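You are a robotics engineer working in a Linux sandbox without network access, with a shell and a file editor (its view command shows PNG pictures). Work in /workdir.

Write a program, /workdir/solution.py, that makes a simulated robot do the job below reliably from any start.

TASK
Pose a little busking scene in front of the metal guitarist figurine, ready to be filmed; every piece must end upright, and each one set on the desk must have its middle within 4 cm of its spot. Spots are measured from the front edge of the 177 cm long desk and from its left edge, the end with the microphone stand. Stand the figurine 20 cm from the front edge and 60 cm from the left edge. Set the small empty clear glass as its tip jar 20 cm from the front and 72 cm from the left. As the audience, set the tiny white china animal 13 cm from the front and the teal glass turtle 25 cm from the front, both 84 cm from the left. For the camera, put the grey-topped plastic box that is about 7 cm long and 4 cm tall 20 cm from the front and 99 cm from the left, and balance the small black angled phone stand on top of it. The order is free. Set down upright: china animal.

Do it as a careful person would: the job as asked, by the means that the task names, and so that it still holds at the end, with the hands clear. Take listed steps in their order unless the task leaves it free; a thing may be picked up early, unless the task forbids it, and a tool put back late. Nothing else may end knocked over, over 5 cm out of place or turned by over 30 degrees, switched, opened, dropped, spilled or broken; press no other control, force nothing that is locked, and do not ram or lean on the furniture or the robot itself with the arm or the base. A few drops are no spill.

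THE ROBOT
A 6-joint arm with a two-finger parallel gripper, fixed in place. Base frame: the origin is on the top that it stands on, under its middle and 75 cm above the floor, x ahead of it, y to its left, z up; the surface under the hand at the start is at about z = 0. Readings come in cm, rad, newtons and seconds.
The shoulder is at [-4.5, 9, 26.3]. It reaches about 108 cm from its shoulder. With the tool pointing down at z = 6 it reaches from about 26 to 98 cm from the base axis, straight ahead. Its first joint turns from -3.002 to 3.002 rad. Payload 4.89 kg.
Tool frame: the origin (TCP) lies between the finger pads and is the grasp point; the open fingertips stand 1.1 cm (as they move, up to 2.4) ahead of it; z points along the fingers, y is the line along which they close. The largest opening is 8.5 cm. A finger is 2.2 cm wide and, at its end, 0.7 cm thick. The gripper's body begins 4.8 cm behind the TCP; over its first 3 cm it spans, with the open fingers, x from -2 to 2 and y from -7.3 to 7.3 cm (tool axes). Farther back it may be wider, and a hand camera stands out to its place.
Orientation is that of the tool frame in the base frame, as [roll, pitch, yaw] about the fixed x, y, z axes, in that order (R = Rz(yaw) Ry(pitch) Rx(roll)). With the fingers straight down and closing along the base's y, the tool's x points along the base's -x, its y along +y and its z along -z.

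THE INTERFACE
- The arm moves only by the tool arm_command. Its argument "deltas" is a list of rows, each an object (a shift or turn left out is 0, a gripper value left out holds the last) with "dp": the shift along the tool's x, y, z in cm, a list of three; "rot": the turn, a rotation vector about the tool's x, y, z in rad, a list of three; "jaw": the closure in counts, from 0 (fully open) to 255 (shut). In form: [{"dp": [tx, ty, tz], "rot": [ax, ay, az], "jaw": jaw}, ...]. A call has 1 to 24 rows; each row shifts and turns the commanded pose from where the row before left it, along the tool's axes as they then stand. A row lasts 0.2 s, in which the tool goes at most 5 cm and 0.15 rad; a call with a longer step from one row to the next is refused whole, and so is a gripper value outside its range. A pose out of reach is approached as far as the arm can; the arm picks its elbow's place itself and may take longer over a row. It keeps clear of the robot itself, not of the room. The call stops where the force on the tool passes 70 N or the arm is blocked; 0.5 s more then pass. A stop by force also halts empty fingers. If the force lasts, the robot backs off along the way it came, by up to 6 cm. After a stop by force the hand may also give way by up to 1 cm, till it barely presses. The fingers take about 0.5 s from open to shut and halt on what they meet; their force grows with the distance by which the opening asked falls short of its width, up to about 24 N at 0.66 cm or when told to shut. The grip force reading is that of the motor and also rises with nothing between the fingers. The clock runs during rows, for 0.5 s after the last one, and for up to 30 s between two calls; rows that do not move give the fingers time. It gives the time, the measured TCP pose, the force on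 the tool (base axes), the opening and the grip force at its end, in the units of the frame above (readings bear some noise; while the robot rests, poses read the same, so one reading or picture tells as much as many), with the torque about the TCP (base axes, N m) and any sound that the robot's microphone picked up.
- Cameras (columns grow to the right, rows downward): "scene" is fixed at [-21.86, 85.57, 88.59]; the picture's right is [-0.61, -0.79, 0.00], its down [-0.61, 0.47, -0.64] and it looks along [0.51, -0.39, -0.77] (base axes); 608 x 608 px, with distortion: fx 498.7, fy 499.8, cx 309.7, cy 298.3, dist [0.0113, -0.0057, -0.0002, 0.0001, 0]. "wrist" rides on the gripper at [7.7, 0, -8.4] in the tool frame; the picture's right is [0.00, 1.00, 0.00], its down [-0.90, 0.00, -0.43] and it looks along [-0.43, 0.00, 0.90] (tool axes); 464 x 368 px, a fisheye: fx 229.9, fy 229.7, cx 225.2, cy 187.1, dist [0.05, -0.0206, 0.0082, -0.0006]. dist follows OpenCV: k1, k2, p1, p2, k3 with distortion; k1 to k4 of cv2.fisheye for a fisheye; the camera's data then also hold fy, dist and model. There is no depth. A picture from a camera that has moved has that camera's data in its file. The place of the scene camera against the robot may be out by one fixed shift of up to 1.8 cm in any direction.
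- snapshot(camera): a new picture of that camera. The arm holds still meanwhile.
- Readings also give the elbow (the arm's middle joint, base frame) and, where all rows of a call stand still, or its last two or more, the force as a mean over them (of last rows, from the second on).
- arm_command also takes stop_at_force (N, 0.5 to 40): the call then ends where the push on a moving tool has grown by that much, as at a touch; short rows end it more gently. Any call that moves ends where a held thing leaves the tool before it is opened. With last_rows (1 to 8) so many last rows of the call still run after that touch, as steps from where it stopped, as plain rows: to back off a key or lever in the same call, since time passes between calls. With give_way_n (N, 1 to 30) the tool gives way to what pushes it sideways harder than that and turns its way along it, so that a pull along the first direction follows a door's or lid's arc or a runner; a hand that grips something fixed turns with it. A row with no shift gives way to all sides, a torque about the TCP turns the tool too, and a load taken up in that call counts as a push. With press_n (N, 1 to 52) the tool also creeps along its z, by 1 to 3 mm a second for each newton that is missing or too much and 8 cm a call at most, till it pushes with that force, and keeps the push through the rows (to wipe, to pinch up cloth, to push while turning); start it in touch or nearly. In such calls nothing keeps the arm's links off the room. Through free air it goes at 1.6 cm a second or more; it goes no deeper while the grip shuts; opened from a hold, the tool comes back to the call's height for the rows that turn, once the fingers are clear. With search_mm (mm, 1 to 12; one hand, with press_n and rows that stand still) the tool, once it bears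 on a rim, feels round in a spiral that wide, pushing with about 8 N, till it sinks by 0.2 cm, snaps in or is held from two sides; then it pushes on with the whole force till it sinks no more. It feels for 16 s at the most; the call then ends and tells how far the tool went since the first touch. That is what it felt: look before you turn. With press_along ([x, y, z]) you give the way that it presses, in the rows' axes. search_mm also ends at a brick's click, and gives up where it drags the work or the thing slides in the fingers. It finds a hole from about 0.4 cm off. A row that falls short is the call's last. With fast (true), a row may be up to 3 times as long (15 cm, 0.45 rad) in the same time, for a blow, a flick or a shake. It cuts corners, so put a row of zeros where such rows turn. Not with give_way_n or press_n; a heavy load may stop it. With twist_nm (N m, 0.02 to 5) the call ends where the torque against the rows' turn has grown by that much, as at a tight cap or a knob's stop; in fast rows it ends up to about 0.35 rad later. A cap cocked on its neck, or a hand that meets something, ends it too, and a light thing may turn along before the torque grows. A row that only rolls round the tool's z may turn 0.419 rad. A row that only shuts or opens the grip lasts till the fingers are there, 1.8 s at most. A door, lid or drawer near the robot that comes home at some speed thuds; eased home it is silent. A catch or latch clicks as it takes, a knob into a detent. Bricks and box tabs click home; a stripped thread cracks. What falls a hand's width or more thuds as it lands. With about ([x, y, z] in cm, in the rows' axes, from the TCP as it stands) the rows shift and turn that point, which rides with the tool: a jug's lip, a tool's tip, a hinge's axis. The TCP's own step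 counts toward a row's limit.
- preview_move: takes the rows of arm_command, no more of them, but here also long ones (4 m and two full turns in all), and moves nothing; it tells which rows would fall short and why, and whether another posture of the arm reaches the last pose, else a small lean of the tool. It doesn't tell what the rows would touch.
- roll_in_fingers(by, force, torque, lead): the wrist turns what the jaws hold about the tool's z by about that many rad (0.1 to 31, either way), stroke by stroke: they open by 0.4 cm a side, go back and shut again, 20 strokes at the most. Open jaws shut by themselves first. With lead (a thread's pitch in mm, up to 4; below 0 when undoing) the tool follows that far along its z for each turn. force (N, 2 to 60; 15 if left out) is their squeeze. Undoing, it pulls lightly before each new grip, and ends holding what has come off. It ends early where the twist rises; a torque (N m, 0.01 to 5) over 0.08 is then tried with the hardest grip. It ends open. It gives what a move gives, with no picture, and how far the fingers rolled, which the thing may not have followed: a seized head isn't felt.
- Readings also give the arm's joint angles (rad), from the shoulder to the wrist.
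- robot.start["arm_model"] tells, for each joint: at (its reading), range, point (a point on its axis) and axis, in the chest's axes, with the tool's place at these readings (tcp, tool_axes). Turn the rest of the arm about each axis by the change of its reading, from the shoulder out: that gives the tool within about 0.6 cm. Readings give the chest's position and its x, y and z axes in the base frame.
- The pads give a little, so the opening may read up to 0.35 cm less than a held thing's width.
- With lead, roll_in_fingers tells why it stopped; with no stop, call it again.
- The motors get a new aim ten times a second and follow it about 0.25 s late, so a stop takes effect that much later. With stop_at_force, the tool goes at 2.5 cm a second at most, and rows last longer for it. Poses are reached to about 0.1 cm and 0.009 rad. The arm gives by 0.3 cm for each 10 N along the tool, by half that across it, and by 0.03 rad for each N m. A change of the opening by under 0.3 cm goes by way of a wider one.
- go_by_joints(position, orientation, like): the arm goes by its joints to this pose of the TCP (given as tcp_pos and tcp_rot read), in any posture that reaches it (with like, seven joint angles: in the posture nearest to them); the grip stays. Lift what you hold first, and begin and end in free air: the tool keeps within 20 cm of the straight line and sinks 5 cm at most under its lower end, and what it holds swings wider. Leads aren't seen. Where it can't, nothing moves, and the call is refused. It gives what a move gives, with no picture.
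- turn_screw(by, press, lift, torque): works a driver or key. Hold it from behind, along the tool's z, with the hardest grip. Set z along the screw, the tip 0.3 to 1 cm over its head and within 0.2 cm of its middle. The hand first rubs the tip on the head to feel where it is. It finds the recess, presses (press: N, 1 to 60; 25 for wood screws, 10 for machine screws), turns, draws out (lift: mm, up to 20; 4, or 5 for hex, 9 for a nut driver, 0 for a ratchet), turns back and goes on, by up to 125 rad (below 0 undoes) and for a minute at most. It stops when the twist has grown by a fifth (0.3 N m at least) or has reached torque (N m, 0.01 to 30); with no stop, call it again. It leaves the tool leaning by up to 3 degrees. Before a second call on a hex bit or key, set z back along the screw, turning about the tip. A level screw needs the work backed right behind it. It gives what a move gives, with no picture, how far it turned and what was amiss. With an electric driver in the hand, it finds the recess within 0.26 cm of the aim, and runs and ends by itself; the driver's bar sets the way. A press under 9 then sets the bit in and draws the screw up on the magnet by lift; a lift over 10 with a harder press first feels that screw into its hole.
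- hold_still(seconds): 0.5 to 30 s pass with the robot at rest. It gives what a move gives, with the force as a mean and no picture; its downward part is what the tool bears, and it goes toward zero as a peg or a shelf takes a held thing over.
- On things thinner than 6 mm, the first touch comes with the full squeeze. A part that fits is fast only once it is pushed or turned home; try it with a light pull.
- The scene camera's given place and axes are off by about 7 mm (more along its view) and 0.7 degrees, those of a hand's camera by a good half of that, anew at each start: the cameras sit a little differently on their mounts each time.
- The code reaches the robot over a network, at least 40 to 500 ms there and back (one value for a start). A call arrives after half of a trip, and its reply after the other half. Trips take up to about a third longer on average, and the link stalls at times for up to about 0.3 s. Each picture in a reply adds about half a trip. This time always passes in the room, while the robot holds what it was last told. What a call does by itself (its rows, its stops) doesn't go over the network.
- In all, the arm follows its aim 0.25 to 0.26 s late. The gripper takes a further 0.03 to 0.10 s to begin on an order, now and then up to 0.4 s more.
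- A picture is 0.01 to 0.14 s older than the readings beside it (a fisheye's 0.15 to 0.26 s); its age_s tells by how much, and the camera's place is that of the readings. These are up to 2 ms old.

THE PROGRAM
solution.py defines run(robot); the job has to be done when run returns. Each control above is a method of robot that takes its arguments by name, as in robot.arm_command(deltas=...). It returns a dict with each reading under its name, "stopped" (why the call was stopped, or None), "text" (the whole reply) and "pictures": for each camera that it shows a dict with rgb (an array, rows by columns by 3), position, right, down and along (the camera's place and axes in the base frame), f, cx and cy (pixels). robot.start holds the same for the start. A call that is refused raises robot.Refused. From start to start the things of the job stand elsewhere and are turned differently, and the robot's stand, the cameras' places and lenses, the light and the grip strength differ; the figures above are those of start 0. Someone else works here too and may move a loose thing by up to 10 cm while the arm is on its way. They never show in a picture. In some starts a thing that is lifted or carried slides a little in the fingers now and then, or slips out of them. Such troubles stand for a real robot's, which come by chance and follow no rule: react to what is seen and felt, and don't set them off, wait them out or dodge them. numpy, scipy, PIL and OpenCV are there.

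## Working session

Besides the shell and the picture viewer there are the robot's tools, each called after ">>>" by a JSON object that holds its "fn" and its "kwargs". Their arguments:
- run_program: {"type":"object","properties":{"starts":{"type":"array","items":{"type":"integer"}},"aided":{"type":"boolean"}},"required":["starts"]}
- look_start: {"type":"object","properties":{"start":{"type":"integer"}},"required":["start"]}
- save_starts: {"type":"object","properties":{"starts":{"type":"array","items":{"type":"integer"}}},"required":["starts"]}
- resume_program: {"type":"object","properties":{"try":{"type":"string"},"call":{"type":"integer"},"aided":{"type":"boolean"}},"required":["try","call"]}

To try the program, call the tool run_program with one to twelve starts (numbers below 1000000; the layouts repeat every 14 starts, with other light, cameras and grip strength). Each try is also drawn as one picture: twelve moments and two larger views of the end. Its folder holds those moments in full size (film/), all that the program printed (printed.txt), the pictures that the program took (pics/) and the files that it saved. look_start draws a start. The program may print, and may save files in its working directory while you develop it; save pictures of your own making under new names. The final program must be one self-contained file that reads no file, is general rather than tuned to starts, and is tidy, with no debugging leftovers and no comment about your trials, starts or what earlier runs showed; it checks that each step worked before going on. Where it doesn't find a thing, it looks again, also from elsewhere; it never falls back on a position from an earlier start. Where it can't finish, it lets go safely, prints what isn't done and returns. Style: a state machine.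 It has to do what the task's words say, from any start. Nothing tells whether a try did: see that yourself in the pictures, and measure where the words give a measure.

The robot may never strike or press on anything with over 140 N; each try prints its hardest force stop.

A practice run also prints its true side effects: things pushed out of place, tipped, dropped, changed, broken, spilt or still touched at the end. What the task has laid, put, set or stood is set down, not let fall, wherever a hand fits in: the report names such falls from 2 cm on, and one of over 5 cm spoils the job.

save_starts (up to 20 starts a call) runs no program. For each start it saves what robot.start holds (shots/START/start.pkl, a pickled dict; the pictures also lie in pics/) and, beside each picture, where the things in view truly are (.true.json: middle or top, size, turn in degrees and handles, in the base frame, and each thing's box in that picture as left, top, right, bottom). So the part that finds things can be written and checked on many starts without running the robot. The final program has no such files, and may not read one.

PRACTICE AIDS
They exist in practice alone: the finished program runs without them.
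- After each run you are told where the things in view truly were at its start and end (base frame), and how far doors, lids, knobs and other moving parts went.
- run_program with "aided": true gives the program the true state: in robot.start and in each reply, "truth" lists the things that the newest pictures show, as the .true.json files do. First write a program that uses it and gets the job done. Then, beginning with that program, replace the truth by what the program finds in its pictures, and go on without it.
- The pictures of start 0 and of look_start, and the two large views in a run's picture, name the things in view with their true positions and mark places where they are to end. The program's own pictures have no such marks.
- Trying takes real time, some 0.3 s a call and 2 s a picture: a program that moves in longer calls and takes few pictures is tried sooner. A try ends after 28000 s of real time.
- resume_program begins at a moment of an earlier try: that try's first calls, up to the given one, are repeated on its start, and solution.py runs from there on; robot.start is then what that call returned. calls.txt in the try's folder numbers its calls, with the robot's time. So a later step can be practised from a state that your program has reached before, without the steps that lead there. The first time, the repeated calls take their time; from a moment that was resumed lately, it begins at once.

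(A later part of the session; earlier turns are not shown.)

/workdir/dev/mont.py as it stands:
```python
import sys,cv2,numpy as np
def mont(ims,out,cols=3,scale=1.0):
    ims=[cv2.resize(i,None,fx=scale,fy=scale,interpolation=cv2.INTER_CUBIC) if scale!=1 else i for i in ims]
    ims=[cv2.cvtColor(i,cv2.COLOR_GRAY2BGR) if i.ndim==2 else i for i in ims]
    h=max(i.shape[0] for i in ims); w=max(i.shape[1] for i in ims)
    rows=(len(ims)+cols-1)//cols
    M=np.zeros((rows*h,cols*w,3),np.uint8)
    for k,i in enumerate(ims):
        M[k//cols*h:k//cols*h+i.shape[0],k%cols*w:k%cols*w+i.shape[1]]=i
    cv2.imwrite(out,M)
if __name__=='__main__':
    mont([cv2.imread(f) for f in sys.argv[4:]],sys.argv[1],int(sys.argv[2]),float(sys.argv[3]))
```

```bash
cd /workdir && cat src/70_plan.py src/80_scene.py
```

```text
# ---------------------------------------------------------------- keeping clear


class Obstacles:
    """Points of the room's surfaces over a level floor, and the ways between them."""

    def __init__(self, arm, points, floor=0.0):
        self.arm, self.floor = arm, floor
        self.tree = cKDTree(points)

    def gaps(self, poses, balls, cap):
        """For each pose and ball, how near it comes to a point; anything beyond the cap counts as the cap."""
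        centres, gaps = apply(poses, balls[:, :3]), np.empty(poses.shape[:-2] + (len(balls),))
        for radius in np.unique(balls[:, 3]):
            same = balls[:, 3] == radius
            gaps[..., same] = self.tree.query(centres[..., same, :], distance_upper_bound=cap + radius)[0] - radius
        return np.minimum(gaps, cap)

    def distance(self, poses, balls, cap):
        return self.gaps(poses, balls, cap).min(-1)

    def over_floor(self, poses, balls):
        return (apply(poses, balls[:, :3])[..., 2] - balls[:, 3]).min(-1) - self.floor

    def pushed(self, poses, width, opening):
        """How far the fingers would push what is in their way as they move in to poses close together."""
        near = self.tree.data[self.tree.query_ball_point(place(poses).mean(0), opening / 2 + 3)]
        x, y, z = np.moveaxis(apply(np.linalg.inv(poses), near), -1, 0)
        hit = (np.abs(x) < 1.1) & (np.abs(y) > width / 2) & (np.abs(y) < opening / 2 + 0.7)
        return np.where(hit, tip_ahead(opening) - z, 0).max(-1, initial=0)

    def clearance(self, poses, balls, cap):
        """The same for the balls and the arm's links together; far below zero where the arm cannot go."""
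        _, slack, links = self.arm.posture(poses)
        found = self.tree.query(links, distance_upper_bound=cap + LINK_RADIUS)[0]
        beside_links = np.minimum(found, links[..., 2]).min(-1) - LINK_RADIUS
        return np.where(slack > self.arm.least_slack, np.minimum(self.distance(poses, balls, cap), beside_links), -9.0)

    def way_up(self, pose, balls):
        """Small steps, each to the roomiest place, till a load is off its support and clear of its neighbours."""
        steps = -0.5 * tool_pose(0 * Z, *lattice(range(0, 360, 30), range(0, 76, 15)).T)[:, :3, 2]
        poses, room, height = [pose], 0.0, 0.0
        while len(poses) < 16 and (height < LIFT or room < 1.2):
            ways = steps[steps[:, 2] > 0.35 * (height < LIFT)]
            gaps = self.gaps(shift(ways) @ poses[-1], balls, 1.5)
            best = np.argmin(((1.5 - gaps) ** 6).sum(1) - 0.1 * ways[:, 2])
            poses.append(shift(ways[best]) @ poses[-1])
            room, height = gaps[best].min(), height + ways[best, 2]
        return np.array(poses)

    def route(self, start, end, balls, margin, detours=True):
        """Straight legs that keep the margin, or near their ends the room that there is; None if there are none."""
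        def room(poses):
            return np.minimum(self.clearance(poses, balls, margin), 2 * self.over_floor(poses, balls))

        ends = np.stack([start, end])
        at_ends = np.maximum(room(ends), -0.5) - 0.15

        def leg(a, b):
            poses = self.arm.line(a, b)
            if poses is None:
                return None
            apart = np.linalg.norm(place(poses)[:, None] - place(ends), axis=-1)
            needed = np.minimum((at_ends + 0.12 * apart).min(1), margin)
            return poses if all(np.all(room(poses[k::3]) >= needed[k::3]) for k in (1, 2, 3)) else None

        def ways_out(pose):
            ways = []
            for back in (0 * Z, -4 * pose[:3, 2], -8 * pose[:3, 2], -6 * Y, -14 * Y, 5 * Z - 6 * Y):
                first = leg(pose, shift(back) @ pose)
                for rise in (0, 2, 4.5, 8, 12, 18, 26) if first is not None else ():
                    second = leg(first[-1], shift(rise * Z) @ first[-1])
                    if second is None:
                        break
                    ways.append(([first, second], np.linalg.norm(back) + rise + 2 * bool(rise) + 2 * back.any()))
            return ways

        direct = leg(start, end)
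        if direct is not None:
            return [direct]
        pairs = sorted(product(ways_out(start), ways_out(end)), key=lambda pair: pair[0][1] + pair[1][1]
                       + np.linalg.norm(place(pair[0][0][1][-1] - pair[1][0][1][-1])))
        for (out, _), (back, _) in pairs[:120] + pairs[120::6]:
            across = leg(out[1][-1], back[1][-1])
            if across is not None:
                return [poses for poses in (*out, across, back[1][::-1], back[0][::-1])
                        if not np.allclose(poses[0], poses[-1])]
        for heading in range(0, 360, 90) if detours else ():
            hub = tool_pose(OPEN_AIR, heading)
            halves = [self.route(a, b, balls, margin, False) for a, b in ((start, hub), (hub, end))]
            if None not in halves:
                return halves[0] + halves[1]
        return None

    def viewpoints(self, eye, target, balls):
        """Tool poses that put the camera at the eye and the target well in its picture, the handiest first."""
        heading, lean = lattice(range(0, 360, 15), range(-60, 61, 10)).T
        poses = tool_pose(0 * Z, heading, lean)
        poses = shift(eye - poses[:, :3, :3] @ CAMERA_PLACE) @ poses
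        off = np.degrees(np.arccos((poses[:, :3, :3] @ BEST_SIGHT @ unit(target - eye)).clip(-1, 1)))
        poses, off = poses[off < 28], off[off < 28]
        room = np.minimum(self.clearance(poses, balls, 5), self.over_floor(poses, balls))
        travel = np.abs(self.arm.posture(poses)[0] - self.arm.posture(self.arm.aim)[0])[:, 3:].sum(1)
        order = np.argsort((off / 12) ** 2 + travel + (5 - room) ** 2)
        return poses[order[room[order] > 2]]


@dataclass
class Plan:
    """How a thing is taken and where it is put."""
    grasp: np.ndarray           # the tool in the thing's frame
    pick: np.ndarray
    put: np.ndarray
    load: np.ndarray            # the hand and the thing as balls in the tool frame
    width: float
    opening: float
    sag: float = 0.0            # how far the thing is taken to have slid down in the fingers

    @property
    def goal(self):
        return self.put @ np.linalg.inv(self.grasp)

    @property
    def onto_box(self):
        return 3 < place(self.goal)[2] < 10 and self.goal[2, 2] > 0.95


def cramped(obstacles, poses, thing, width):
    """The cost of moving the fingers in and closing them at each pose; inf where there is no room.

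    Stereo maps things a little too fat, so the fingers may graze the map to get a good hold of a tiny thing."""
    wide, narrow = hand_balls(thing.opening_for(width)), hand_balls(width)
    cost = np.where(obstacles.over_floor(poses, narrow) > 0.03, 0.0, np.inf)
    for back, balls in ((0, wide), (0, narrow), (1.2, wide), (2.5, wide), (4.5, wide), (STANDOFF, wide)):
        padded = balls + np.outer(np.where(balls[:, 2] < -3, 0.4, -0.2 * thing.tiny), [0, 0, 0, 1])
        left = np.isfinite(cost)
        room = obstacles.clearance(poses[left] @ shift(-back * Z), padded, 1.6)
        tightness = 10 * np.minimum(room - 0.8, 0) ** 2 + (1.6 - room)
        cost[left] = np.where(room > -0.35, np.maximum(cost[left], tightness), np.inf)
    x_up, y_up, z_up = poses[:, 2, :3].T
    close = np.flatnonzero(np.isfinite(cost) & (cost > 3))
    if len(close):
        cost[close] += 10 * z_up[close] ** 2 * obstacles.pushed(poses[close], width, thing.opening_for(width))
    return cost + 4 * np.minimum(x_up, 0) ** 2 + 30 * y_up ** 2 + 2 * (1 + z_up)


def plans_for(thing, goals, goal_costs, at_pick, at_put):
    """Some unlike ways to take the thing and put it at one of the goals, the roomiest first."""
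    body = thinned(thing.points, 0.8)
    body = np.c_[body, np.full(len(body), 0.2)]
    room = at_put.distance(shift(LIFT * Z) @ goals, body, 1.5)
    goals, goal_costs = goals[room > 0.3], (goal_costs + 5 * (1.5 - room) ** 2)[room > 0.3]
    goals, goal_costs = goals[np.argsort(goal_costs)[:100]], np.sort(goal_costs)[:100]
    if len(goals) == 0:
        return []
    picks, widths, costs = thing.grasps()
    grasps = np.linalg.inv(thing.pose) @ picks
    for width in np.unique(widths):
        same = np.flatnonzero(widths == width)
        puts = goals[0] @ grasps[same]
        costs[same] += cramped(at_pick, picks[same], thing, width) + 30 * puts[:, 2, 1] ** 2
        costs[same[at_put.over_floor(puts, hand_balls(width)) < 0.03]] = np.inf
    order, options = np.argsort(costs)[:np.isfinite(costs).sum()], []
    for index in order[:16].tolist() + order[16:400:12].tolist():
        puts = goals @ grasps[index]
        if options and costs[index] > min(options)[0] + 2:
            break
        rolled = np.abs(at_put.arm.posture(puts)[0] - at_put.arm.posture(picks[index])[0])[:, 5]
        totals = costs[index] + goal_costs + cramped(at_put, puts, thing, widths[index]) + 0.3 * rolled
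        options += [(totals[goal], index, goal) for goal in np.flatnonzero(np.isfinite(totals))]
    offered = []
    for _, index, goal in sorted(options):
        grasp, width, put = grasps[index], widths[index], goals[goal] @ grasps[index]
        alike = [plan for plan in offered if turned_alike(plan.grasp, grasp, 13)]
        if len(offered) < 12 and len(alike) < 4 and not any(turned_alike(plan.put, put, 35) for plan in alike):
            load = np.vstack([hand_balls(width), np.c_[apply(np.linalg.inv(grasp), body[:, :3]), body[:, 3]]])
            offered.append(Plan(grasp, picks[index], put, load, width, thing.opening_for(width)))
    return offered


# ---------------------------------------------------------------- what is known of the room


class Scene:
    """The pictures so far, the room's surfaces and the places of the things."""

    def __init__(self, arm):
        self.arm, self.things = arm, things_of_the_job()
        self.views, self.mount, self.surfaces = [], np.eye(4), np.empty((0, 3))
        self.desk = None

    def named(self, name):
        return next(thing for thing in self.things if thing.name == name)

    def known(self, but=None):
        return [thing for thing in self.things if thing.pose is not None and thing is not but]

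    def picture(self):
        shown = self.arm.robot.snapshot(camera="wrist")["pictures"]["wrist"]
        self.views.append(View(shown, self.arm.frame @ self.arm.pose, self.arm.opening))
        self.pose_views()
        return self.views[-1]

    def pose_views(self):
        for view in self.views:
            view.pose = np.linalg.inv(self.arm.frame) @ view.reported @ self.mount

    def calibrate(self):
        self.mount = mount_error(self.views[:40])
        self.pose_views()

    def adopt_frame(self, frame):
        self.arm.adopt_frame(frame)
        self.pose_views()

    def front_frame(self, under_hand):
        """A frame with x along the desk's front edge, which is the long edge near the robot's stand."""
        base = self.arm.base
        self.desk = desk_tone(self.views, base, under_hand)
        normal, distance, length = longest_edge(
            self.views, self.desk, under_hand - 100, under_hand + 100, np.arange(0, 360, 0.5), base, (3, 30))
        return shift(base + distance * normal) @ turn(Z, heading_of(normal) + 90) if length > 30 else None

    def corner_frame(self):
        """The frame of the desk's front left corner, from the frame of its front edge."""
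        base = self.arm.base
        self.desk = desk_tone(self.views, base, base * X - 100 * X + 10 * Y)
        normal, distance, length = longest_edge(
            self.views, self.desk, (-DESK_LENGTH, -8), (0, 8), np.arange(267, 273, 0.1), base, (3, 30), 0.25)
        _, left, depth = longest_edge(
            self.views, self.desk, (-DESK_LENGTH, 1), (0, 26), [heading_of(normal) - 90], base, (40, DESK_LENGTH), 0.25)
        frame = shift(base + distance * normal) @ turn(Z, heading_of(normal) + 90) @ shift(-left * X)
        return frame if length > 30 and depth > 8 else None

    def scan(self, views, nearest, cell, wanted):
        """Maps a part of the room anew, all but the things whose places are known."""
        points = scanned_surfaces([view.without(self.known()) for view in views], nearest, cell,
                                  lambda found: wanted(found) & (found[:, 2] > 0.9))
        self.surfaces = np.vstack([self.surfaces[~wanted(self.surfaces)], points[points[:, 2] > 1.3]])

    def drop_specks(self, thing):
        """Stereo makes up small specks beside a thing that has been painted out."""
        raised = self.surfaces[:, 2] > thing.support + 0.8
        near = np.flatnonzero(raised & (cKDTree(thing.surface).query(self.surfaces)[0] < 3))
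        counts = cKDTree(self.surfaces[raised]).query_ball_point(self.surfaces[near], 1.5, return_length=True)
        self.surfaces = np.delete(self.surfaces, near[counts < 45], 0)

    @property
    def shelf(self):
        """The height at which most of the raised surfaces lie."""
        return np.argmax(np.bincount(np.rint(self.surfaces[self.surfaces[:, 2] > 18, 2]).astype(int), minlength=1))

    def tall_parts(self):
        """What stands well above the shelf, such as a plain screen, is taken to go on upward unseen."""
        tall = thinned(self.surfaces[self.surfaces[:, 2] > self.shelf + 8.5], 1.0)
        tall = tall[cKDTree(tall).query(tall, 5)[0][:, -1] < 2.2]
        return thinned(np.vstack([tall + rise * Z for rise in range(1, 32)]), 1.0)

    def obstacles(self, but=None, floor=0.0):
        """All that the hand must avoid; a floor stands in for the mapped surfaces up to its height."""
        points = [self.surfaces[self.surfaces[:, 2] > floor + 0.8], self.tall_parts()]
        if floor > 10:
            low = points[0][points[0][:, 2] < floor + 4]
            points += [low[low[:, 2] > floor + 0.8 + drop] - drop * Z for drop in np.arange(0.5, 3.2, 0.5)]
        points += [apply(thing.last_pose if thing.pose is None else thing.pose, thing.points) for thing in self.things
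                   if thing is not but and not (thing.pose is None and thing.last_pose is None)]
        return Obstacles(self.arm, np.vstack(points), floor)

    def lose(self, thing, pose=None):
        thing.last_pose = thing.pose if pose is None else pose
        thing.pose, thing.studied = None, False

    def find(self, thing, views, near=None, reach=0.0, sure=SURE):
        """Looks for a thing within reach of a place, or else all over the desk and the shelf."""
        low, high, levels = (20, 0), (self.arm.base[0] - 8, 90 if thing.shelved else 55), [0]
        if near is not None:
            low, high = near[:2] - reach, near[:2] + reach
        if thing.shelved and (near is None or near[2] > 10):
            levels = [self.shelf + 0.6] + [0] * (near is None)
        box = self.named("box")
        if thing.name == "phone stand" and box.upright and near is not None:
            levels.append(box.height)
        fits = likely_poses(thing, views, self.desk, self.known(thing), low, high, levels,
                            near is not None and thing.topples)
        scores = [quality - 0.1 * thing.doubts_at(place(pose)) for quality, pose in fits]
        if max(scores, default=0) > sure:
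            thing.pose = fits[np.argmax(scores)][1]
        elif thing.pose is not None:
            self.lose(thing)

    def unchanged(self, view, target=None, held=None):
        """Whether all that a picture shows near the hand is where it was. What is not has to be found anew.

        Glare and shade can hide a thing from one picture, so only the first two misses of each thing count."""
        gone = []
        for thing in self.known(held):
            sighting = Sighting(thing, [view], thing.centre, self.desk, self.known(thing))
            if np.linalg.norm(thing.centre - place(view.pose)) > 32 or sighting.matches(thing.pose)[2, 0] < 0.5:
                continue
            pose = sighting.fitted(thing.pose, (0, 1), 0.3)
            leeway = 0.7 if thing is target else 1.5
            if sighting.quality(pose) < thing.glimpse or np.linalg.norm(place(pose - thing.pose)) > leeway:
                thing.alarms += 1
                gone += [thing] * (thing.alarms <= 2)
            elif thing is target and sighting.quality(pose) > 0.6:
                thing.pose = pose
        for thing in gone:
            self.lose(thing)
        return not gone

    def is_placed(self, thing):
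        if not thing.upright:
            return False
        if thing.name == "phone stand":
            box = self.named("box")
            return (self.is_placed(box) and abs(thing.support - box.height) < 1
                    and np.linalg.norm((thing.centre - box.centre)[:2]) < 1.8)
        return thing.support < 1 and np.linalg.norm(thing.centre[:2] - thing.spot) < 2.8

    def goals(self, thing):
        """Poses in which the thing would count as placed, and their costs."""
        if thing.name == "phone stand":
            return self.named("box").pose @ shift(self.named("box").height * Z) @ turn(Z, [0, 180]), np.zeros(2)
        offsets = np.vstack([0 * Z, toward(np.arange(0, 360, 60)), 2 * toward(np.arange(30, 390, 60))])
        return self.resting(thing, np.eye(4), offsets + (*thing.spot, 0), 2 * np.linalg.norm(offsets, axis=1), 10)

    def parking(self, thing):
        """Free poses on the desk away from the others' spots, and their costs.

        A lying thing stays lying, with its top toward the front edge, where the hand has room to stand it up."""
        places = lattice(np.arange(44, 112, 4), np.arange(9, 40, 4), [0])
        spots = [other.spot for other in self.things if other is not thing]
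        places = places[cKDTree(spots).query(places[:, :2])[0] > 10]
        room = self.obstacles(thing).distance(shift(places + 5 * Z), np.zeros((1, 4)), thing.radius + 6)
        detour = np.linalg.norm(places[:, :2] - thing.spot, axis=1)
        poses, costs = self.resting(thing, thing.pose, places, 0.1 * detour - room, 30)
        return poses, costs + 4 * poses[:, 1, 2]

    @staticmethod
    def resting(thing, pose, places, costs, step):
        """The thing, tilted as in the pose, with its middle over each place and turned every way."""
        middle, lowest = apply(pose, [thing.middle])[0], apply(pose, thing.corners)[:, 2].min()
        turned = turn(Z, np.arange(0, 360, step)) @ shift((-middle[0], -middle[1], -lowest)) @ pose
        return (shift(places)[:, None] @ turned).reshape(-1, 4, 4), np.repeat(costs, len(turned))
```

```bash
cd /workdir && cat src/90_job.py; cat dev/log.py
```

```text
# ---------------------------------------------------------------- the state machine

MAX_TRIES = 10
FREE_SPEED, CARRY_SPEED = 4.5, 2.0      # cm a row


class State(Enum):
    FIND_FRONT = auto()
    FIND_LEFT = auto()
    SURVEY = auto()
    CHOOSE = auto()
    SEARCH = auto()
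    STUDY = auto()
    REACH = auto()
    APPROACH = auto()
    GRASP = auto()
    LIFT = auto()
    CARRY = auto()
    SET_DOWN = auto()
    RELEASE = auto()
    REVIEW = auto()
    RECOVER = auto()
    FINISH = auto()
    DONE = auto()


class Job:
    """Each state is the method of its name: it does one step, checks it and returns the next state."""

    def __init__(self, robot):
        self.arm = Arm(robot)
        self.scene = Scene(self.arm)
        self.thing = self.plan = self.grip = self.asked = None
        self.start, self.to_park, self.reviewed = self.arm.aim, False, False
        self.resume, self.troubles, self.wariness = State.FIND_FRONT, 0, 0.0

    def run(self):
        state = State.FIND_FRONT
        while state is not State.DONE:
            try:
                state = getattr(self, state.name.lower())()
            except (Trouble, ValueError, IndexError, cv2.error) as trouble:
                print(f"{state.name.lower()}: {trouble}")
                self.troubles += 1
                state = State.DONE if state is State.FINISH else State.RECOVER

    # -- shared moves

    def empty_route(self, pose, opening=FULL_OPENING):
        return self.scene.obstacles().route(self.arm.aim, pose, hand_balls(opening), 2.0 + self.wariness)

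    def travel(self, legs):
        """Tells whether the empty hand got there; stopped, it backs off and keeps further from things from then on."""
        for poses in legs:
            if self.arm.follow(poses, FREE_SPEED):
                self.wariness = min(self.wariness + bool(self.arm.reading["stopped"]), 3.0)
                self.arm.slide(-2 * unit(place(poses[-1] - poses[0]) + 1e-6 * Z), 0.5, stop_at_force=8)
                return False
        return True

    def look(self, stations):
        """A picture from each eye toward its target, as far as the arm gets there."""
        self.rise()
        if self.arm.opening < FULL_OPENING - 0.3:
            self.arm.set_opening(FULL_OPENING)
        views = []
        for eye, target in np.array(stations, float):
            poses = self.scene.obstacles().viewpoints(eye, target, hand_balls(FULL_OPENING))
            legs = next(filter(self.arm.approves, filter(None, map(self.empty_route, poses[:4]))), None)
            if legs and self.travel(legs):
                views.append(self.scene.picture())
        if not views:
            raise Trouble("the hand cannot get to where it has to look from")
        return views

    def rise(self):
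        """Draws the hand back along its fingers till it has room to open."""
        poses = self.arm.aim @ shift(np.outer([0, 3, 6, 9, 12], -Z))
        room = self.scene.obstacles().clearance(poses, hand_balls(FULL_OPENING), 1.5)
        if np.argmax(room) > 0:
            self.arm.slide(place(poses[np.argmax(room)] - poses[0]), 1.5)

    # -- finding the desk and the things

    def find_front(self):
        """Looks all round from where the hand starts; each further time from a little nearer the robot."""
        arm, scene, under_hand = self.arm, self.scene, place(self.start) * [1, 1, 0]
        station = shift(6 * self.troubles * unit(arm.base - under_hand)) @ self.start
        for spin in (0, 90, 180, 270):
            poses = arm.line(arm.aim, station @ turn(Z, spin))
            if poses is not None:
                self.travel([poses])
            scene.picture()
        scene.calibrate()
        frame = scene.front_frame(under_hand)
        if frame is None:
            raise Trouble("the desk's front edge is not to be seen")
        scene.adopt_frame(frame)
        self.resume = State.FIND_LEFT
        return State.FIND_LEFT

    def find_left(self):
        base, front = self.arm.base[0], 14 - 4 * self.troubles
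        self.look([((base - left, front, 45), (base - left - aside, 18, 0))
                   for left, aside in ((30, 0), (44, 0), (58, 0), (72, 8), (86, 16))])
        self.scene.calibrate()
        frame = self.scene.corner_frame()
        if frame is None:
            raise Trouble("the desk's left edge is not to be seen")
        self.scene.adopt_frame(frame)
        self.resume = State.SURVEY
        return State.SURVEY

    def survey(self):
        """Maps the desk, the shelf and the microphone's end, and looks for all the things."""
        scene, again = self.scene, self.resume is State.CHOOSE
        first = len(scene.views) if again else 0
        self.look([((u, v, 45), (u, v + 2, 0)) for v in (14, 34)[not again:] for u in (58, 72, 86, 100, 114)]
                  + [((u, v, z), (u - 6, 74, 28)) for u, v, z in ((104, 46, 56), (93, 48, 48), (82, 46, 56),
                                                                  (71, 48, 48), (62, 42, 56), (58, 36, 47))]
                  + [((u, v, z), (42, 56, 32)) for u, v, z in ((66, 32, 54), (56, 26, 54))])
        scene.calibrate()
        views = scene.views[first:]
        for thing in scene.things:
            if not thing.shelved and thing.pose is None:
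                scene.find(thing, views)
        scene.scan(views, 20, 0.6, lambda points: np.linalg.norm((points - self.arm.base)[:, :2], axis=1) > 12)
        for thing in scene.things:
            thing.studied = False
            if thing.shelved and thing.pose is None:
                scene.find(thing, views)
        self.resume = State.CHOOSE
        return State.CHOOSE

    def choose(self):
        """Lost things come first, then those on the desk from left to right, then those on the shelf."""
        scene = self.scene
        left = [thing for thing in sorted(scene.things, key=lambda thing: (thing.shelved, thing.spot[0]))
                if not scene.is_placed(thing) and thing.tries < MAX_TRIES]
        lost = [thing for thing in left if thing.pose is None]
        if not scene.is_placed(scene.named("box")):
            left = [thing for thing in left if thing.name != "phone stand"]
        if not lost and not left:
            return State.FINISH if self.reviewed else State.REVIEW
        self.reviewed, self.thing = False, (lost + left)[0]
        if lost:
            return State.SEARCH
        thing = self.thing
        self.to_park = thing.support > 10 and not thing.upright
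        plain = thing.upright and thing.support < 10 and not thing.tiny
        return State.REACH if thing.studied or plain else State.STUDY

    def search(self):
        """Looks for a thing round the place where it last was; failing that, everywhere."""
        thing = self.thing
        if thing.last_pose is not None:
            last = place(thing.last_pose)
            if last[2] > 10:
                self.scene.find(thing, self.look_closely(last + 1.5 * Z), last, 12)
            if thing.pose is None:
                below = np.array([last[0], min(last[1], 50), 0])
                eyes = below + 10 * toward([0, 90, 180, 270]) + (thing.height + 26) * Z
                self.scene.find(thing, self.look([(eye, below) for eye in eyes]), below, 16)
        if thing.pose is not None:
            return State.CHOOSE
        thing.tries += 2
        return State.SURVEY

    def look_closely(self, target):
        """Pictures of a place on the shelf from before it, or of one on the desk from all round."""
        offsets = 9 * toward(np.arange(0, 360, 60)) + (15 + self.thing.radius) * Z
        if target[2] > 10:
            offsets = (14, -9, 25), (7, -9, 25), (0, -9, 25), (-6, -9, 25), (-2, -15, 18), (5, -15, 18), (12, -15, 18)
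        return self.look([(target + offset, target) for offset in offsets])

    def study(self):
        """Looks at a thing from near by and maps its surroundings finely.

        Pale patches can pass for a tiny thing, so a faint one counts only if the search leads back to it."""
        scene, thing, target = self.scene, self.thing, self.thing.centre
        views = self.look_closely(target)
        scene.calibrate()
        scene.find(thing, views, target, 4, 1.4 * SURE if thing.tiny and not thing.doubts_at(target) else SURE)
        if thing.pose is None:
            thing.doubted += (target,)
        else:
            scene.scan(views, 13, 0.3, lambda points: np.linalg.norm(points - target, axis=1) < 20)
            scene.drop_specks(thing)
            thing.studied = True
        return State.CHOOSE

    # -- moving one thing

    def way_up(self, pose, plan):
        floor = apply(pose @ np.linalg.inv(plan.grasp), self.thing.corners)[:, 2].min()
        return self.scene.obstacles(self.thing, floor).way_up(pose, plan.load)

    def carry_route(self, start, plan):
        """The way to just above the goal; onto the box with room to spare, in case the load slides down."""
        spare = 1.8 * plan.onto_box
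        end = shift((plan.sag + spare) * Z) @ self.way_up(plan.put, plan)[-1]
        return self.scene.obstacles(self.thing).route(start, end, plan.load, 1.2 + spare + self.wariness)

    def lower_onto(self, pose):
        """Goes gently down to a pose and a little beyond; tells whether something was felt."""
        way = self.way_up(pose, self.plan)[::-1]
        way = way[(place(way - pose)[:, 2] > 0.8) & (place(way - self.arm.aim)[:, 2] < 0)]
        path = np.concatenate([self.arm.aim[None], way, shift([0.6 * Z, -0.9 * Z]) @ pose])
        return self.arm.follow(path, 0.2, stop_at_force=2.5)

    def reach(self):
        """Plans the whole move, brings the hand before the thing and looks whether all is still as planned."""
        arm, scene, thing = self.arm, self.scene, self.thing
        thing.tries += 1
        self.rise()
        goals = scene.parking(thing) if self.to_park else scene.goals(thing)
        for plan in plans_for(thing, *goals, scene.obstacles(thing, thing.support), scene.obstacles(thing)):
            onward = self.carry_route(self.way_up(plan.pick, plan)[-1], plan)
            legs = onward and self.empty_route(plan.pick @ shift(-STANDOFF * Z), plan.opening)
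            if legs and arm.approves([*legs, plan.pick[None], *onward, plan.put[None]]):
                break
        else:
            return self.make_room()
        self.plan = plan
        arm.set_opening(plan.opening)
        if not self.travel(legs):
            raise Trouble(f"the hand was stopped on its way to the {thing.name}")
        return State.APPROACH if self.still_as_planned() else State.CHOOSE

    def still_as_planned(self):
        if self.scene.unchanged(self.scene.picture(), self.thing):
            self.plan.pick = self.thing.pose @ self.plan.grasp
            return True
        print(f"something near the {self.thing.name} is no longer where it was")
        return False

    def approach(self):
        """Brings the fingertips to just before the thing and takes a last look."""
        arm, thing, grasp = self.arm, self.thing, self.plan.grasp
        short = tip_ahead(self.plan.opening) + 0.8 - apply(np.linalg.inv(grasp), thing.corners)[:, 2].min()
        self.feel_toward(self.plan.pick @ shift(-min(short, STANDOFF - 1) * Z), 0.5)
        if self.still_as_planned():
            return State.GRASP
        arm.slide((short - STANDOFF) * arm.aim[:3, 2], 1.5)
        return State.CHOOSE

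    def feel_toward(self, pose, speed):
        """Moves in gently, first sideways onto the line of the fingers; it counts as there if it all but gets there."""
        arm = self.arm
        way, ahead = place(pose - arm.pose), pose[:3, 2]
        path = shift([0 * Z, way - 0.8 * (way @ ahead) * ahead, way]) @ arm.aim
        if arm.follow(path, speed, stop_at_force=4) and np.linalg.norm(place(pose - arm.pose)) > 0.35:
            self.thing.failed += (self.plan.grasp,)
            self.back_out()
            raise Trouble(f"the fingers met something on their way to the {self.thing.name}")

    def make_room(self):
        """With no way to move a thing, parks the one that is in its way or else looks at it anew."""
        thing = self.thing
        print(f"there is no room to move the {thing.name}")

        def apart(other):
            return min(np.linalg.norm(other.centre[:2] - where) for where in (thing.centre[:2], thing.spot))

        near = [other for other in self.scene.known(thing)
                if apart(other) < 11 and not self.scene.is_placed(other) and other.tries < MAX_TRIES]
        if near and not self.to_park:
            self.thing, self.to_park = min(near, key=apart), True
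            return State.REACH
        return State.STUDY

    def close_on(self, width):
        """Closes in small steps till the fingers halt on something; tells whether they did."""
        for self.asked in np.maximum(width - self.thing.squeeze - np.array([0, 0.35, 0.7]), 0.4):
            self.arm.set_opening(self.asked, 0.35)
            self.grip = self.arm.opening
            if self.arm.grip_force > self.thing.firm:
                return True
        return False

    def grasp(self):
        """The first closing turns a tiny thing and pushes it on a little, so that is let settle and taken anew."""
        arm, thing, plan = self.arm, self.thing, self.plan
        self.feel_toward(plan.pick, 0.3)
        halted = self.close_on(plan.width)
        if halted and thing.tiny:
            arm.set_opening(self.grip + 0.45)
            arm.slide(0.15 * arm.aim[:3, 2], 0.2, stop_at_force=4)
            halted = self.close_on(self.grip + 0.17)
        if not halted or abs(self.grip - plan.width) > 0.8:
            thing.failed += (plan.grasp,)
            self.back_out()
            raise Trouble(f"the fingers did not close on the {thing.name} as they should")
        return State.LIFT

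    def back_out(self):
        """Opens and leaves along the fingers; where the thing now is has to be seen anew."""
        held, self.grip = self.grip is not None, None
        if held:
            self.arm.set_opening(self.plan.opening, 0.6)
        self.scene.lose(self.thing, self.arm.aim @ np.linalg.inv(self.plan.grasp) if held else None)
        self.arm.slide(-STANDOFF * self.arm.aim[:3, 2], 1.5)

    def still_holds(self):
        """Whether the thing is between the fingers; if they have crept together, they close on to feel for it."""
        if self.grip is None:
            return False
        return self.arm.grip_force > self.thing.firm / 2 or self.close_on(self.asked + self.thing.squeeze - 0.35)

    def lift(self):
        arm, plan = self.arm, self.plan
        stopped = arm.follow(self.way_up(arm.aim, plan), 0.4, stop_at_force=15)
        slid, held = arm.opening < self.grip - 0.25, self.still_holds()
        if stopped or slid or not held:
            if held:
                self.lower_onto(plan.pick)
            self.back_out()
            raise Trouble(f"the {self.thing.name} did not come up with the hand")
        return State.CARRY

    def carry(self):
        """Low over the desk the hand goes by feel: a thing that slides down in the fingers and drags is raised."""
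        arm, thing, plan = self.arm, self.thing, self.plan
        legs = self.carry_route(arm.aim, plan)
        if legs is None:
            raise Trouble(f"there is no way to carry the {thing.name}")
        for poses in legs:
            low = plan.sag < 2 and apply(poses, plan.load[:, :3])[..., 2].min(-1).max() < 2.5 + plan.sag
            stopped = arm.follow(poses, 1.0, stop_at_force=2.5) if low else arm.follow(poses, CARRY_SPEED)
            if not self.still_holds():
                self.back_out()
                raise Trouble(f"the {thing.name} slipped out of the fingers")
            if stopped and low:
                plan.sag += 1.2
                arm.slide(1.2 * Z, 0.4)
                return State.CARRY
            if stopped:
                raise Trouble(f"the {thing.name} met something on its way")
        thing.pose = arm.pose @ np.linalg.inv(plan.grasp)
        if not self.spot_is_ready():
            raise Trouble(f"the spot for the {thing.name} is no longer ready")
        return State.SET_DOWN

    def spot_is_ready(self):
        """Looks from over the spot whether something has been moved, and if so whether that matters."""
        scene, thing, plan, view = self.scene, self.thing, self.plan, self.scene.picture()
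        if scene.unchanged(view, held=thing) or plan.put is plan.pick:
            return True
        for other in scene.things:
            if other.pose is None and other.last_pose is not None:
                scene.find(other, [view], place(other.last_pose), 12)
        clear = scene.obstacles(thing).distance(self.arm.aim, plan.load, 1.0) > 0.2
        box = scene.named("box")
        return clear and (not plan.onto_box or box.upright and np.linalg.norm(place(plan.goal - box.pose)[:2]) < 1)

    def set_down(self):
        if not self.lower_onto(self.plan.put) and self.still_holds():
            self.arm.slide((LIFT + 0.9) * Z, 0.5)
            raise Trouble(f"nothing was felt under the {self.thing.name}")
        return State.RELEASE

    def release(self):
        arm, thing = self.arm, self.thing
        thing.pose, thing.studied, thing.alarms = self.plan.goal, False, 0
        arm.set_opening(self.plan.opening, 0.4)
        self.grip = None
        if arm.slide(-STANDOFF * arm.aim[:3, 2], 1.2):
            raise Trouble(f"the hand was stopped as it left the {thing.name}")
        self.scene.unchanged(self.scene.picture(), thing)
        return State.CHOOSE

    # -- endings

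    def review(self):
        views = self.look([((u, v, 38), (u, 20, 3)) for u, v in ((100, 12), (90, 30), (78, 10), (66, 28))])
        for thing in self.scene.known():
            if thing.support < 10:
                self.scene.find(thing, views, place(thing.pose), 5)
        self.reviewed = True
        return State.CHOOSE

    def recover(self):
        """Takes a held thing back to where it came from, or failing that sets it down right below."""
        held = self.still_holds()
        if held and self.plan.put is not self.plan.pick:
            self.plan.put = self.plan.pick
            return State.CARRY
        if self.grip is not None:
            if held:
                self.arm.slide(-place(self.arm.aim)[2] * Z, 0.3, stop_at_force=2.5)
            self.back_out()
        return self.resume if self.troubles < (25 if self.resume is State.CHOOSE else 4) else State.FINISH

    def finish(self):
        undone = [thing.name for thing in self.scene.things if not self.scene.is_placed(thing)]
        print(f"not done: {', '.join(undone)}" if undone else "the scene is set")
        self.rise()
        return State.DONE


def run(robot):
    Job(robot).run()

# ======== dev logging
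import pickle, time, sys, traceback
NAMES={'guitarist figurine':'guitarist figurine','small glass':'glass','project box':'box','phone stand':'phone stand','teal glass turtle':'turtle','small china animal':'china animal'}
LOG=dict(views=[],events=[],maps=[]); TRUE={}; RAW={}; CTX=dict(state='',job=None)
def truth_frame(T):
    x=[x for x in T if x['name']=='desk front strip'][0]
    return shift([*x['top'][:2],0])@turn(Z,x['yaw'])@shift([-87,-14.5,0])
def note(*a):
    j=CTX['job']; s='%6.1f %5.0f %-9s '%(j.arm.reading['time'],time.process_time(),CTX['state'])+' '.join(str(np.round(x,2)) if isinstance(x,(np.ndarray,float)) else str(x) for x in a)
    LOG['events'].append(s); open('events.txt','a').write(s+'\n')
def take_truth(T):
    for x in T or []:
        if x['name'] not in NAMES and 'centre' in x and x['name'] in RAW and np.linalg.norm(np.subtract(x['centre'],RAW[x['name']]['centre']))>.4 and CTX['job']: note('OTHER-MOVED',x['name'],place(np.linalg.inv(LOG['F'])@shift(RAW[x['name']]['centre'])),place(np.linalg.inv(LOG['F'])@shift(x['centre'])))
        RAW[x['name']]=x
        n=NAMES.get(x['name'])
        if n:
            p=shift([*x['centre'][:2],x['foot_top_z'][0]])@turn(Z,x['yaw'])
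            if n=='guitarist figurine': p=p@shift([-1.38,.05,0])@turn(Z,23.5)
            if n=='turtle': p=p@shift([-1.1,0,0])
            j=CTX['job']
            if n in TRUE and j and np.linalg.norm(place(p-TRUE[n][0]))>.4 and not (j.thing is not None and j.thing.name==n and j.grip is not None):
                Fi=np.linalg.inv(LOG['F']); note('TRUE-MOVED',n,place(Fi@TRUE[n][0]),place(Fi@p),'tilt',x['tilt'])
            TRUE[n]=(p,x['tilt'])
class Spy:
    def __init__(s,r): s.r=r; s.start=r.start; s.Refused=r.Refused
    def preview_move(s,**k):
        try: o=s.r.preview_move(**k)
        except s.Refused as e: note('preview refused',str(e)[:100]); raise
        if 'would fall short' in o: note('preview short',o['would fall short'][-130:])
        return o
    def hold_still(s,**k): return s.r.hold_still(**k)
    def arm_command(s,**k):
        o=s.r.arm_command(**k); take_truth(o.get('truth'))
        if o['stopped']: note('stopped',o['stopped'][:70],place(np.linalg.inv(CTX['job'].arm.frame)@shift(o['tcp_pos'])),o['wrist_force'],o['opening'])
        for key in o:
            if key.startswith('out of reach'): note('SHORT',o[key][:120])
        if 'jaw' in k['deltas'][-1]: note('jaw',k['deltas'][-1]['jaw'],o['opening'],o['gripper_force'],o['wrist_force'])
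        return o
    def snapshot(s,**k):
        o=s.r.snapshot(**k); take_truth(o.get('truth')); j=CTX['job']; pic=dict(o['pictures']['wrist']); pic['rgb']=cv2.imencode('.png',np.asarray(pic['rgb']))[1]
        LOG['views'].append(dict(pic=pic,tool=j.arm.frame@j.arm.pose,opening=j.arm.opening,state=CTX['state'],thing=j.thing and j.thing.name,true=dict(TRUE),
            shown=[NAMES[x['name']] for x in o.get('truth') or [] if x['name'] in NAMES],belief={t.name:j.arm.frame@t.pose for t in j.scene.known()},frame=j.arm.frame,time=j.arm.reading['time']))
        return o
def wrap(name):
    f=getattr(Job,name)
    def g(self):
        CTX['state']=name
        try: r=f(self)
        except Trouble as e: note('TROUBLE',e); raise
        t=self.thing; extra=[]
        if name in('survey','study'): LOG['maps'].append((name,self.arm.frame,self.scene.surfaces.astype(np.float32)))
        if name=='reach' and r is State.APPROACH:
            p=self.plan; G=p.pick; note('plan pick',place(G),'z',G[:3,2],'x',G[:3,0],'inobj',place(p.grasp),'put',place(p.put),'z',p.put[:3,2])
        if t is not None and t.pose is not None and t.name in TRUE and name in('reach','approach','study','search','release'):
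            T=np.linalg.inv(self.arm.frame)@TRUE[t.name][0]; extra=['err',place(t.pose-T),'yaw',(heading_of(t.pose[:3,0])-heading_of(T[:3,0])+180)%360-180,'tilt',TRUE[t.name][1]]
        if name in('grasp','lift','carry','set_down') and self.plan: extra=['open',self.arm.opening,'F',self.arm.reading['wrist_force'],'at',place(self.arm.pose-(self.plan.pick if name in('grasp','lift') else self.plan.put)),'tilt',TRUE.get(t.name,(0,0))[1]]
        if name!='choose': note('->',r.name,t and t.name,*extra)
        return r
    setattr(Job,name,g)
for _s in State:
    if _s is not State.DONE: wrap(_s.name.lower())
_lp=likely_poses
def likely_poses(thing,views,*a):
    r=_lp(thing,views,*a); note('find',thing.name,len(views),' | '.join('%.2f (%.1f,%.1f,%.1f)%s'%(q,*place(p),'' if p[2,2]>.95 else ' LYING') for q,p in r[:3])); return r
_un=Scene.unchanged
def _unchanged(self,view,target=None,held=None):
    out=[]
    for t in self.known():
        s=Sighting(t,[view],t.centre,self.desk,self.known(t))
        if np.linalg.norm(t.centre-place(view.pose))<32 and s.matches(t.pose)[2,0]>.5:
            p=s.fitted(t.pose,(0,1),.3); out.append('%s%s %.2f/%.2f'%('*'*(t is held),t.name[:5],s.quality(p),np.linalg.norm(place(p-t.pose))))
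    r=_un(self,view,target,held); note('check',r,', '.join(out)); return r
Scene.unchanged=_unchanged
_cf=Scene.corner_frame
def _corner(self):
    f=_cf(self)
    if f is not None and 'F' in LOG: E=np.linalg.inv(LOG['F'])@self.arm.frame@f; note('frame',apply(E,[[60,20,0],[99,20,0]])[:,:2].ravel(),self.desk)
    return f
Scene.corner_frame=_corner
def run(robot):
    if robot.start.get('truth'): LOG['F']=truth_frame(robot.start['truth']); take_truth(robot.start['truth'])
    LOG['start']={k:v for k,v in robot.start.items() if k not in('pictures','text')}
    job=CTX['job']=Job(Spy(robot))
    try: job.run()
    finally:
        LOG['frame']=job.arm.frame; LOG['mount']=job.scene.mount; pickle.dump(LOG,open('log.pkl','wb'))
```

```bash
cd /workdir && cat dev/lib.py && cat dev/x5.py && cat dev/x3.py && ls shots | tr '\n' ' '
```

```text
import sys,glob,json,pickle,time,os
sys.path.insert(0,'/workdir/dev')
from mont import mont
def _src(upto='89'):
    for f in sorted(glob.glob('/workdir/src/*.py')):
        if os.path.basename(f)[:2]<=upto: exec(compile(open(f).read(),f,'exec'),globals())
_src()
np.set_printoptions(precision=2,suppress=True,linewidth=160)
def truth_things(start): return json.load(open(f'/workdir/shots/{start%14}/pics/000_scene.true.json'))['things']+json.load(open(f'/workdir/shots/{start%14}/pics/000_wrist.true.json'))['things']
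def truth_frame(T):
    x=[x for x in T if x['name']=='desk front strip'][0]
    return shift([*x['top'][:2],0])@turn(Z,x['yaw'])@shift([-87,-14.5,0])
CAM=shift([7.7,0,-8.4]); CAM[:3,:3]=np.array([[0,1,0],unit([-.902,0,-.431]),unit([-.431,0,.902])]).T
def oldviews(run,start,n=24):
    F=truth_frame(truth_things(start)); out=[]
    for f in sorted(glob.glob(f'/workdir/runs/{run}/pics/*wrist.png'))[:n]:
        j=json.load(open(f[:-3]+'json')); j['rgb']=cv2.imread(f)[...,::-1]
        p=shift(j['position']); p[:3,:3]=np.array([j['right'],j['down'],j['along']]).T
        out.append(View(j,p@np.linalg.inv(CAM),8.5))
    return F,out
def save(ims,cols,scale=1.,name='a'):
    mont([np.ascontiguousarray(i[...,::-1]) if i.ndim==3 else i for i in ims],f'/workdir/pics/{name}.png',cols,scale)
def loadlog(run,calibrated=True):
    L=pickle.load(open(f'/workdir/runs/{run}/log.pkl','rb')); Fi=np.linalg.inv(L['F'] if 'F' in L else L['frame']); V=[]
    for v in L['views']:
        p=dict(v['pic']); p['rgb']=cv2.imdecode(p['rgb'],1); w=View(p,v['tool'],v['opening']); w.pose=Fi@w.reported@L['mount']
        w.state,w.thing,w.time,w.shown,w.tool,w.opening=v['state'],v['thing'],v['time'],v['shown'],Fi@v['tool'],v['opening']
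        w.true={n:(Fi@p,t) for n,(p,t) in v['true'].items()}; w.belief={n:Fi@p for n,p in v['belief'].items()}; V.append(w)
    return L,V
def crop(v,p,half=4.,size=220,img=None):
    c=v.project(np.array(p,float)); r=half/np.linalg.norm(np.array(p)-place(v.pose))*230; k=size/2/r
    M=np.array([[k,0,size/2-k*c[0]],[0,k,size/2-k*c[1]]]); return cv2.warpAffine(v.rgb if img is None else img,M,(size,size),flags=cv2.INTER_CUBIC),M

def tone_of(L,V): return desk_tone(V[:9],apply(np.linalg.inv(L['F']),[[6,0,0]])[0],np.array([25.,10,0]))
def err(t,pose,T):
    d=place(pose-T); y=(heading_of(pose[:3,0])-heading_of(T[:3,0])+t.symmetry/2)%t.symmetry-t.symmetry/2
    return '%5.2f %5.2f %5.2f %4.0f'%(*d,y)

class FakeRobot:
    class Refused(Exception): pass
    def __init__(s,start): s.start=start
def scene_of(L,V):
    arm=Arm(FakeRobot(L['start'])); arm.adopt_frame(L['F']); S=Scene(arm); S.desk=tone_of(L,V)
    n,Fr,P=L['maps'][0]; S.surfaces=apply(np.linalg.inv(L['F'])@Fr,P); return S
def cached(f):
    D=pickle.load(open(f,'rb')); arm=Arm(FakeRobot(D['start'])); arm.adopt_frame(D['F']); S=Scene(arm); S.desk=D['desk']; S.surfaces=D['surfaces']
    for o in S.things: o.pose=D['poses'][o.name]
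    S.drop_specks(S.named(D["name"])); return S,S.named(D["name"])
from lib import *
for f in sorted(glob.glob('/workdir/runs/0[23]*/log.pkl')):
    if '030_' in f or '022' in f or '023' in f or '024' in f or '026' in f or '027' in f: continue
    L=pickle.load(open(f,'rb')); s=L['start']; arm=Arm(FakeRobot(s)); a,sl,_=arm.posture(arm.aim)
    print(f[14:27],np.array(s['tcp_pos']),np.array(s['tcp_rot']),np.array(s['joint angles']),'%.2f'%sl, place(np.linalg.inv(L['F'])@arm.aim))
from lib import *
T=truth_things(6); F=truth_frame(T); Fi=np.linalg.inv(F)
for x in T:
    if any(k in x['name'] for k in ('micro','thumb','pop','pole')): print(x['name'],apply(Fi,[x.get('centre',x.get('top'))])[0],x.get('size'),x.get('yaw'),x.get('tilt'))
L,V=loadlog('029_start90'); S=scene_of(L,V)
for k in (0,len(L['maps'])-6):
    n,Fr,P=L['maps'][k]; P=apply(np.linalg.inv(L['F'])@Fr,P); m=(abs(P[:,0]-38)<12)&(abs(P[:,1]-52)<12)&(P[:,2]>25); print(n,m.sum(),P[m].min(0) if m.any() else '',P[m].max(0) if m.any() else '')
for v in V:
    if 1040<v.time<1085: 
        B=hand_balls(8.5); c=apply(v.tool,B[:,:3]); d=np.linalg.norm(c-[38.3,52,37.4],axis=1)-B[:,3]; l=S.arm.posture(v.tool)[2]
        print(v.time,v.state,place(v.tool),v.tool[:3,2],'%.1f'%d.min(),B[d.argmin()],np.linalg.norm(l-[38.3,52,37.4],axis=1).min().round(1))
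ims=[crop(v,(38.3,52,37.4),14,300)[0] for v in V if v.sample(v.usable,np.array([[[38.3,52,37.4]]]))[1].all() and v.time<100][:8]
im=np.full((300,300,3),255,np.uint8); im2=im.copy()
n,Fr,P=L['maps'][0]; P=apply(np.linalg.inv(L['F'])@Fr,P); m=(abs(P[:,0]-38)<15)&(abs(P[:,1]-52)<15)&(P[:,2]>20)
for q in P[m]: cv2.circle(im,(int((q[0]-23)*10),int(300-(q[1]-37)*10)),2,(0,0,0),-1); cv2.circle(im2,(int((q[0]-23)*10),int(300-(q[2]-20)*10)),2,(0,0,0),-1)
save(ims+[im,im2],4)
0 1 10 11 12 13 2 200 201 202 203 204 205 206 207 208 209 210 211 212 213 214 215 216 217 218 219 3 4 5 6 7 8 9 
```

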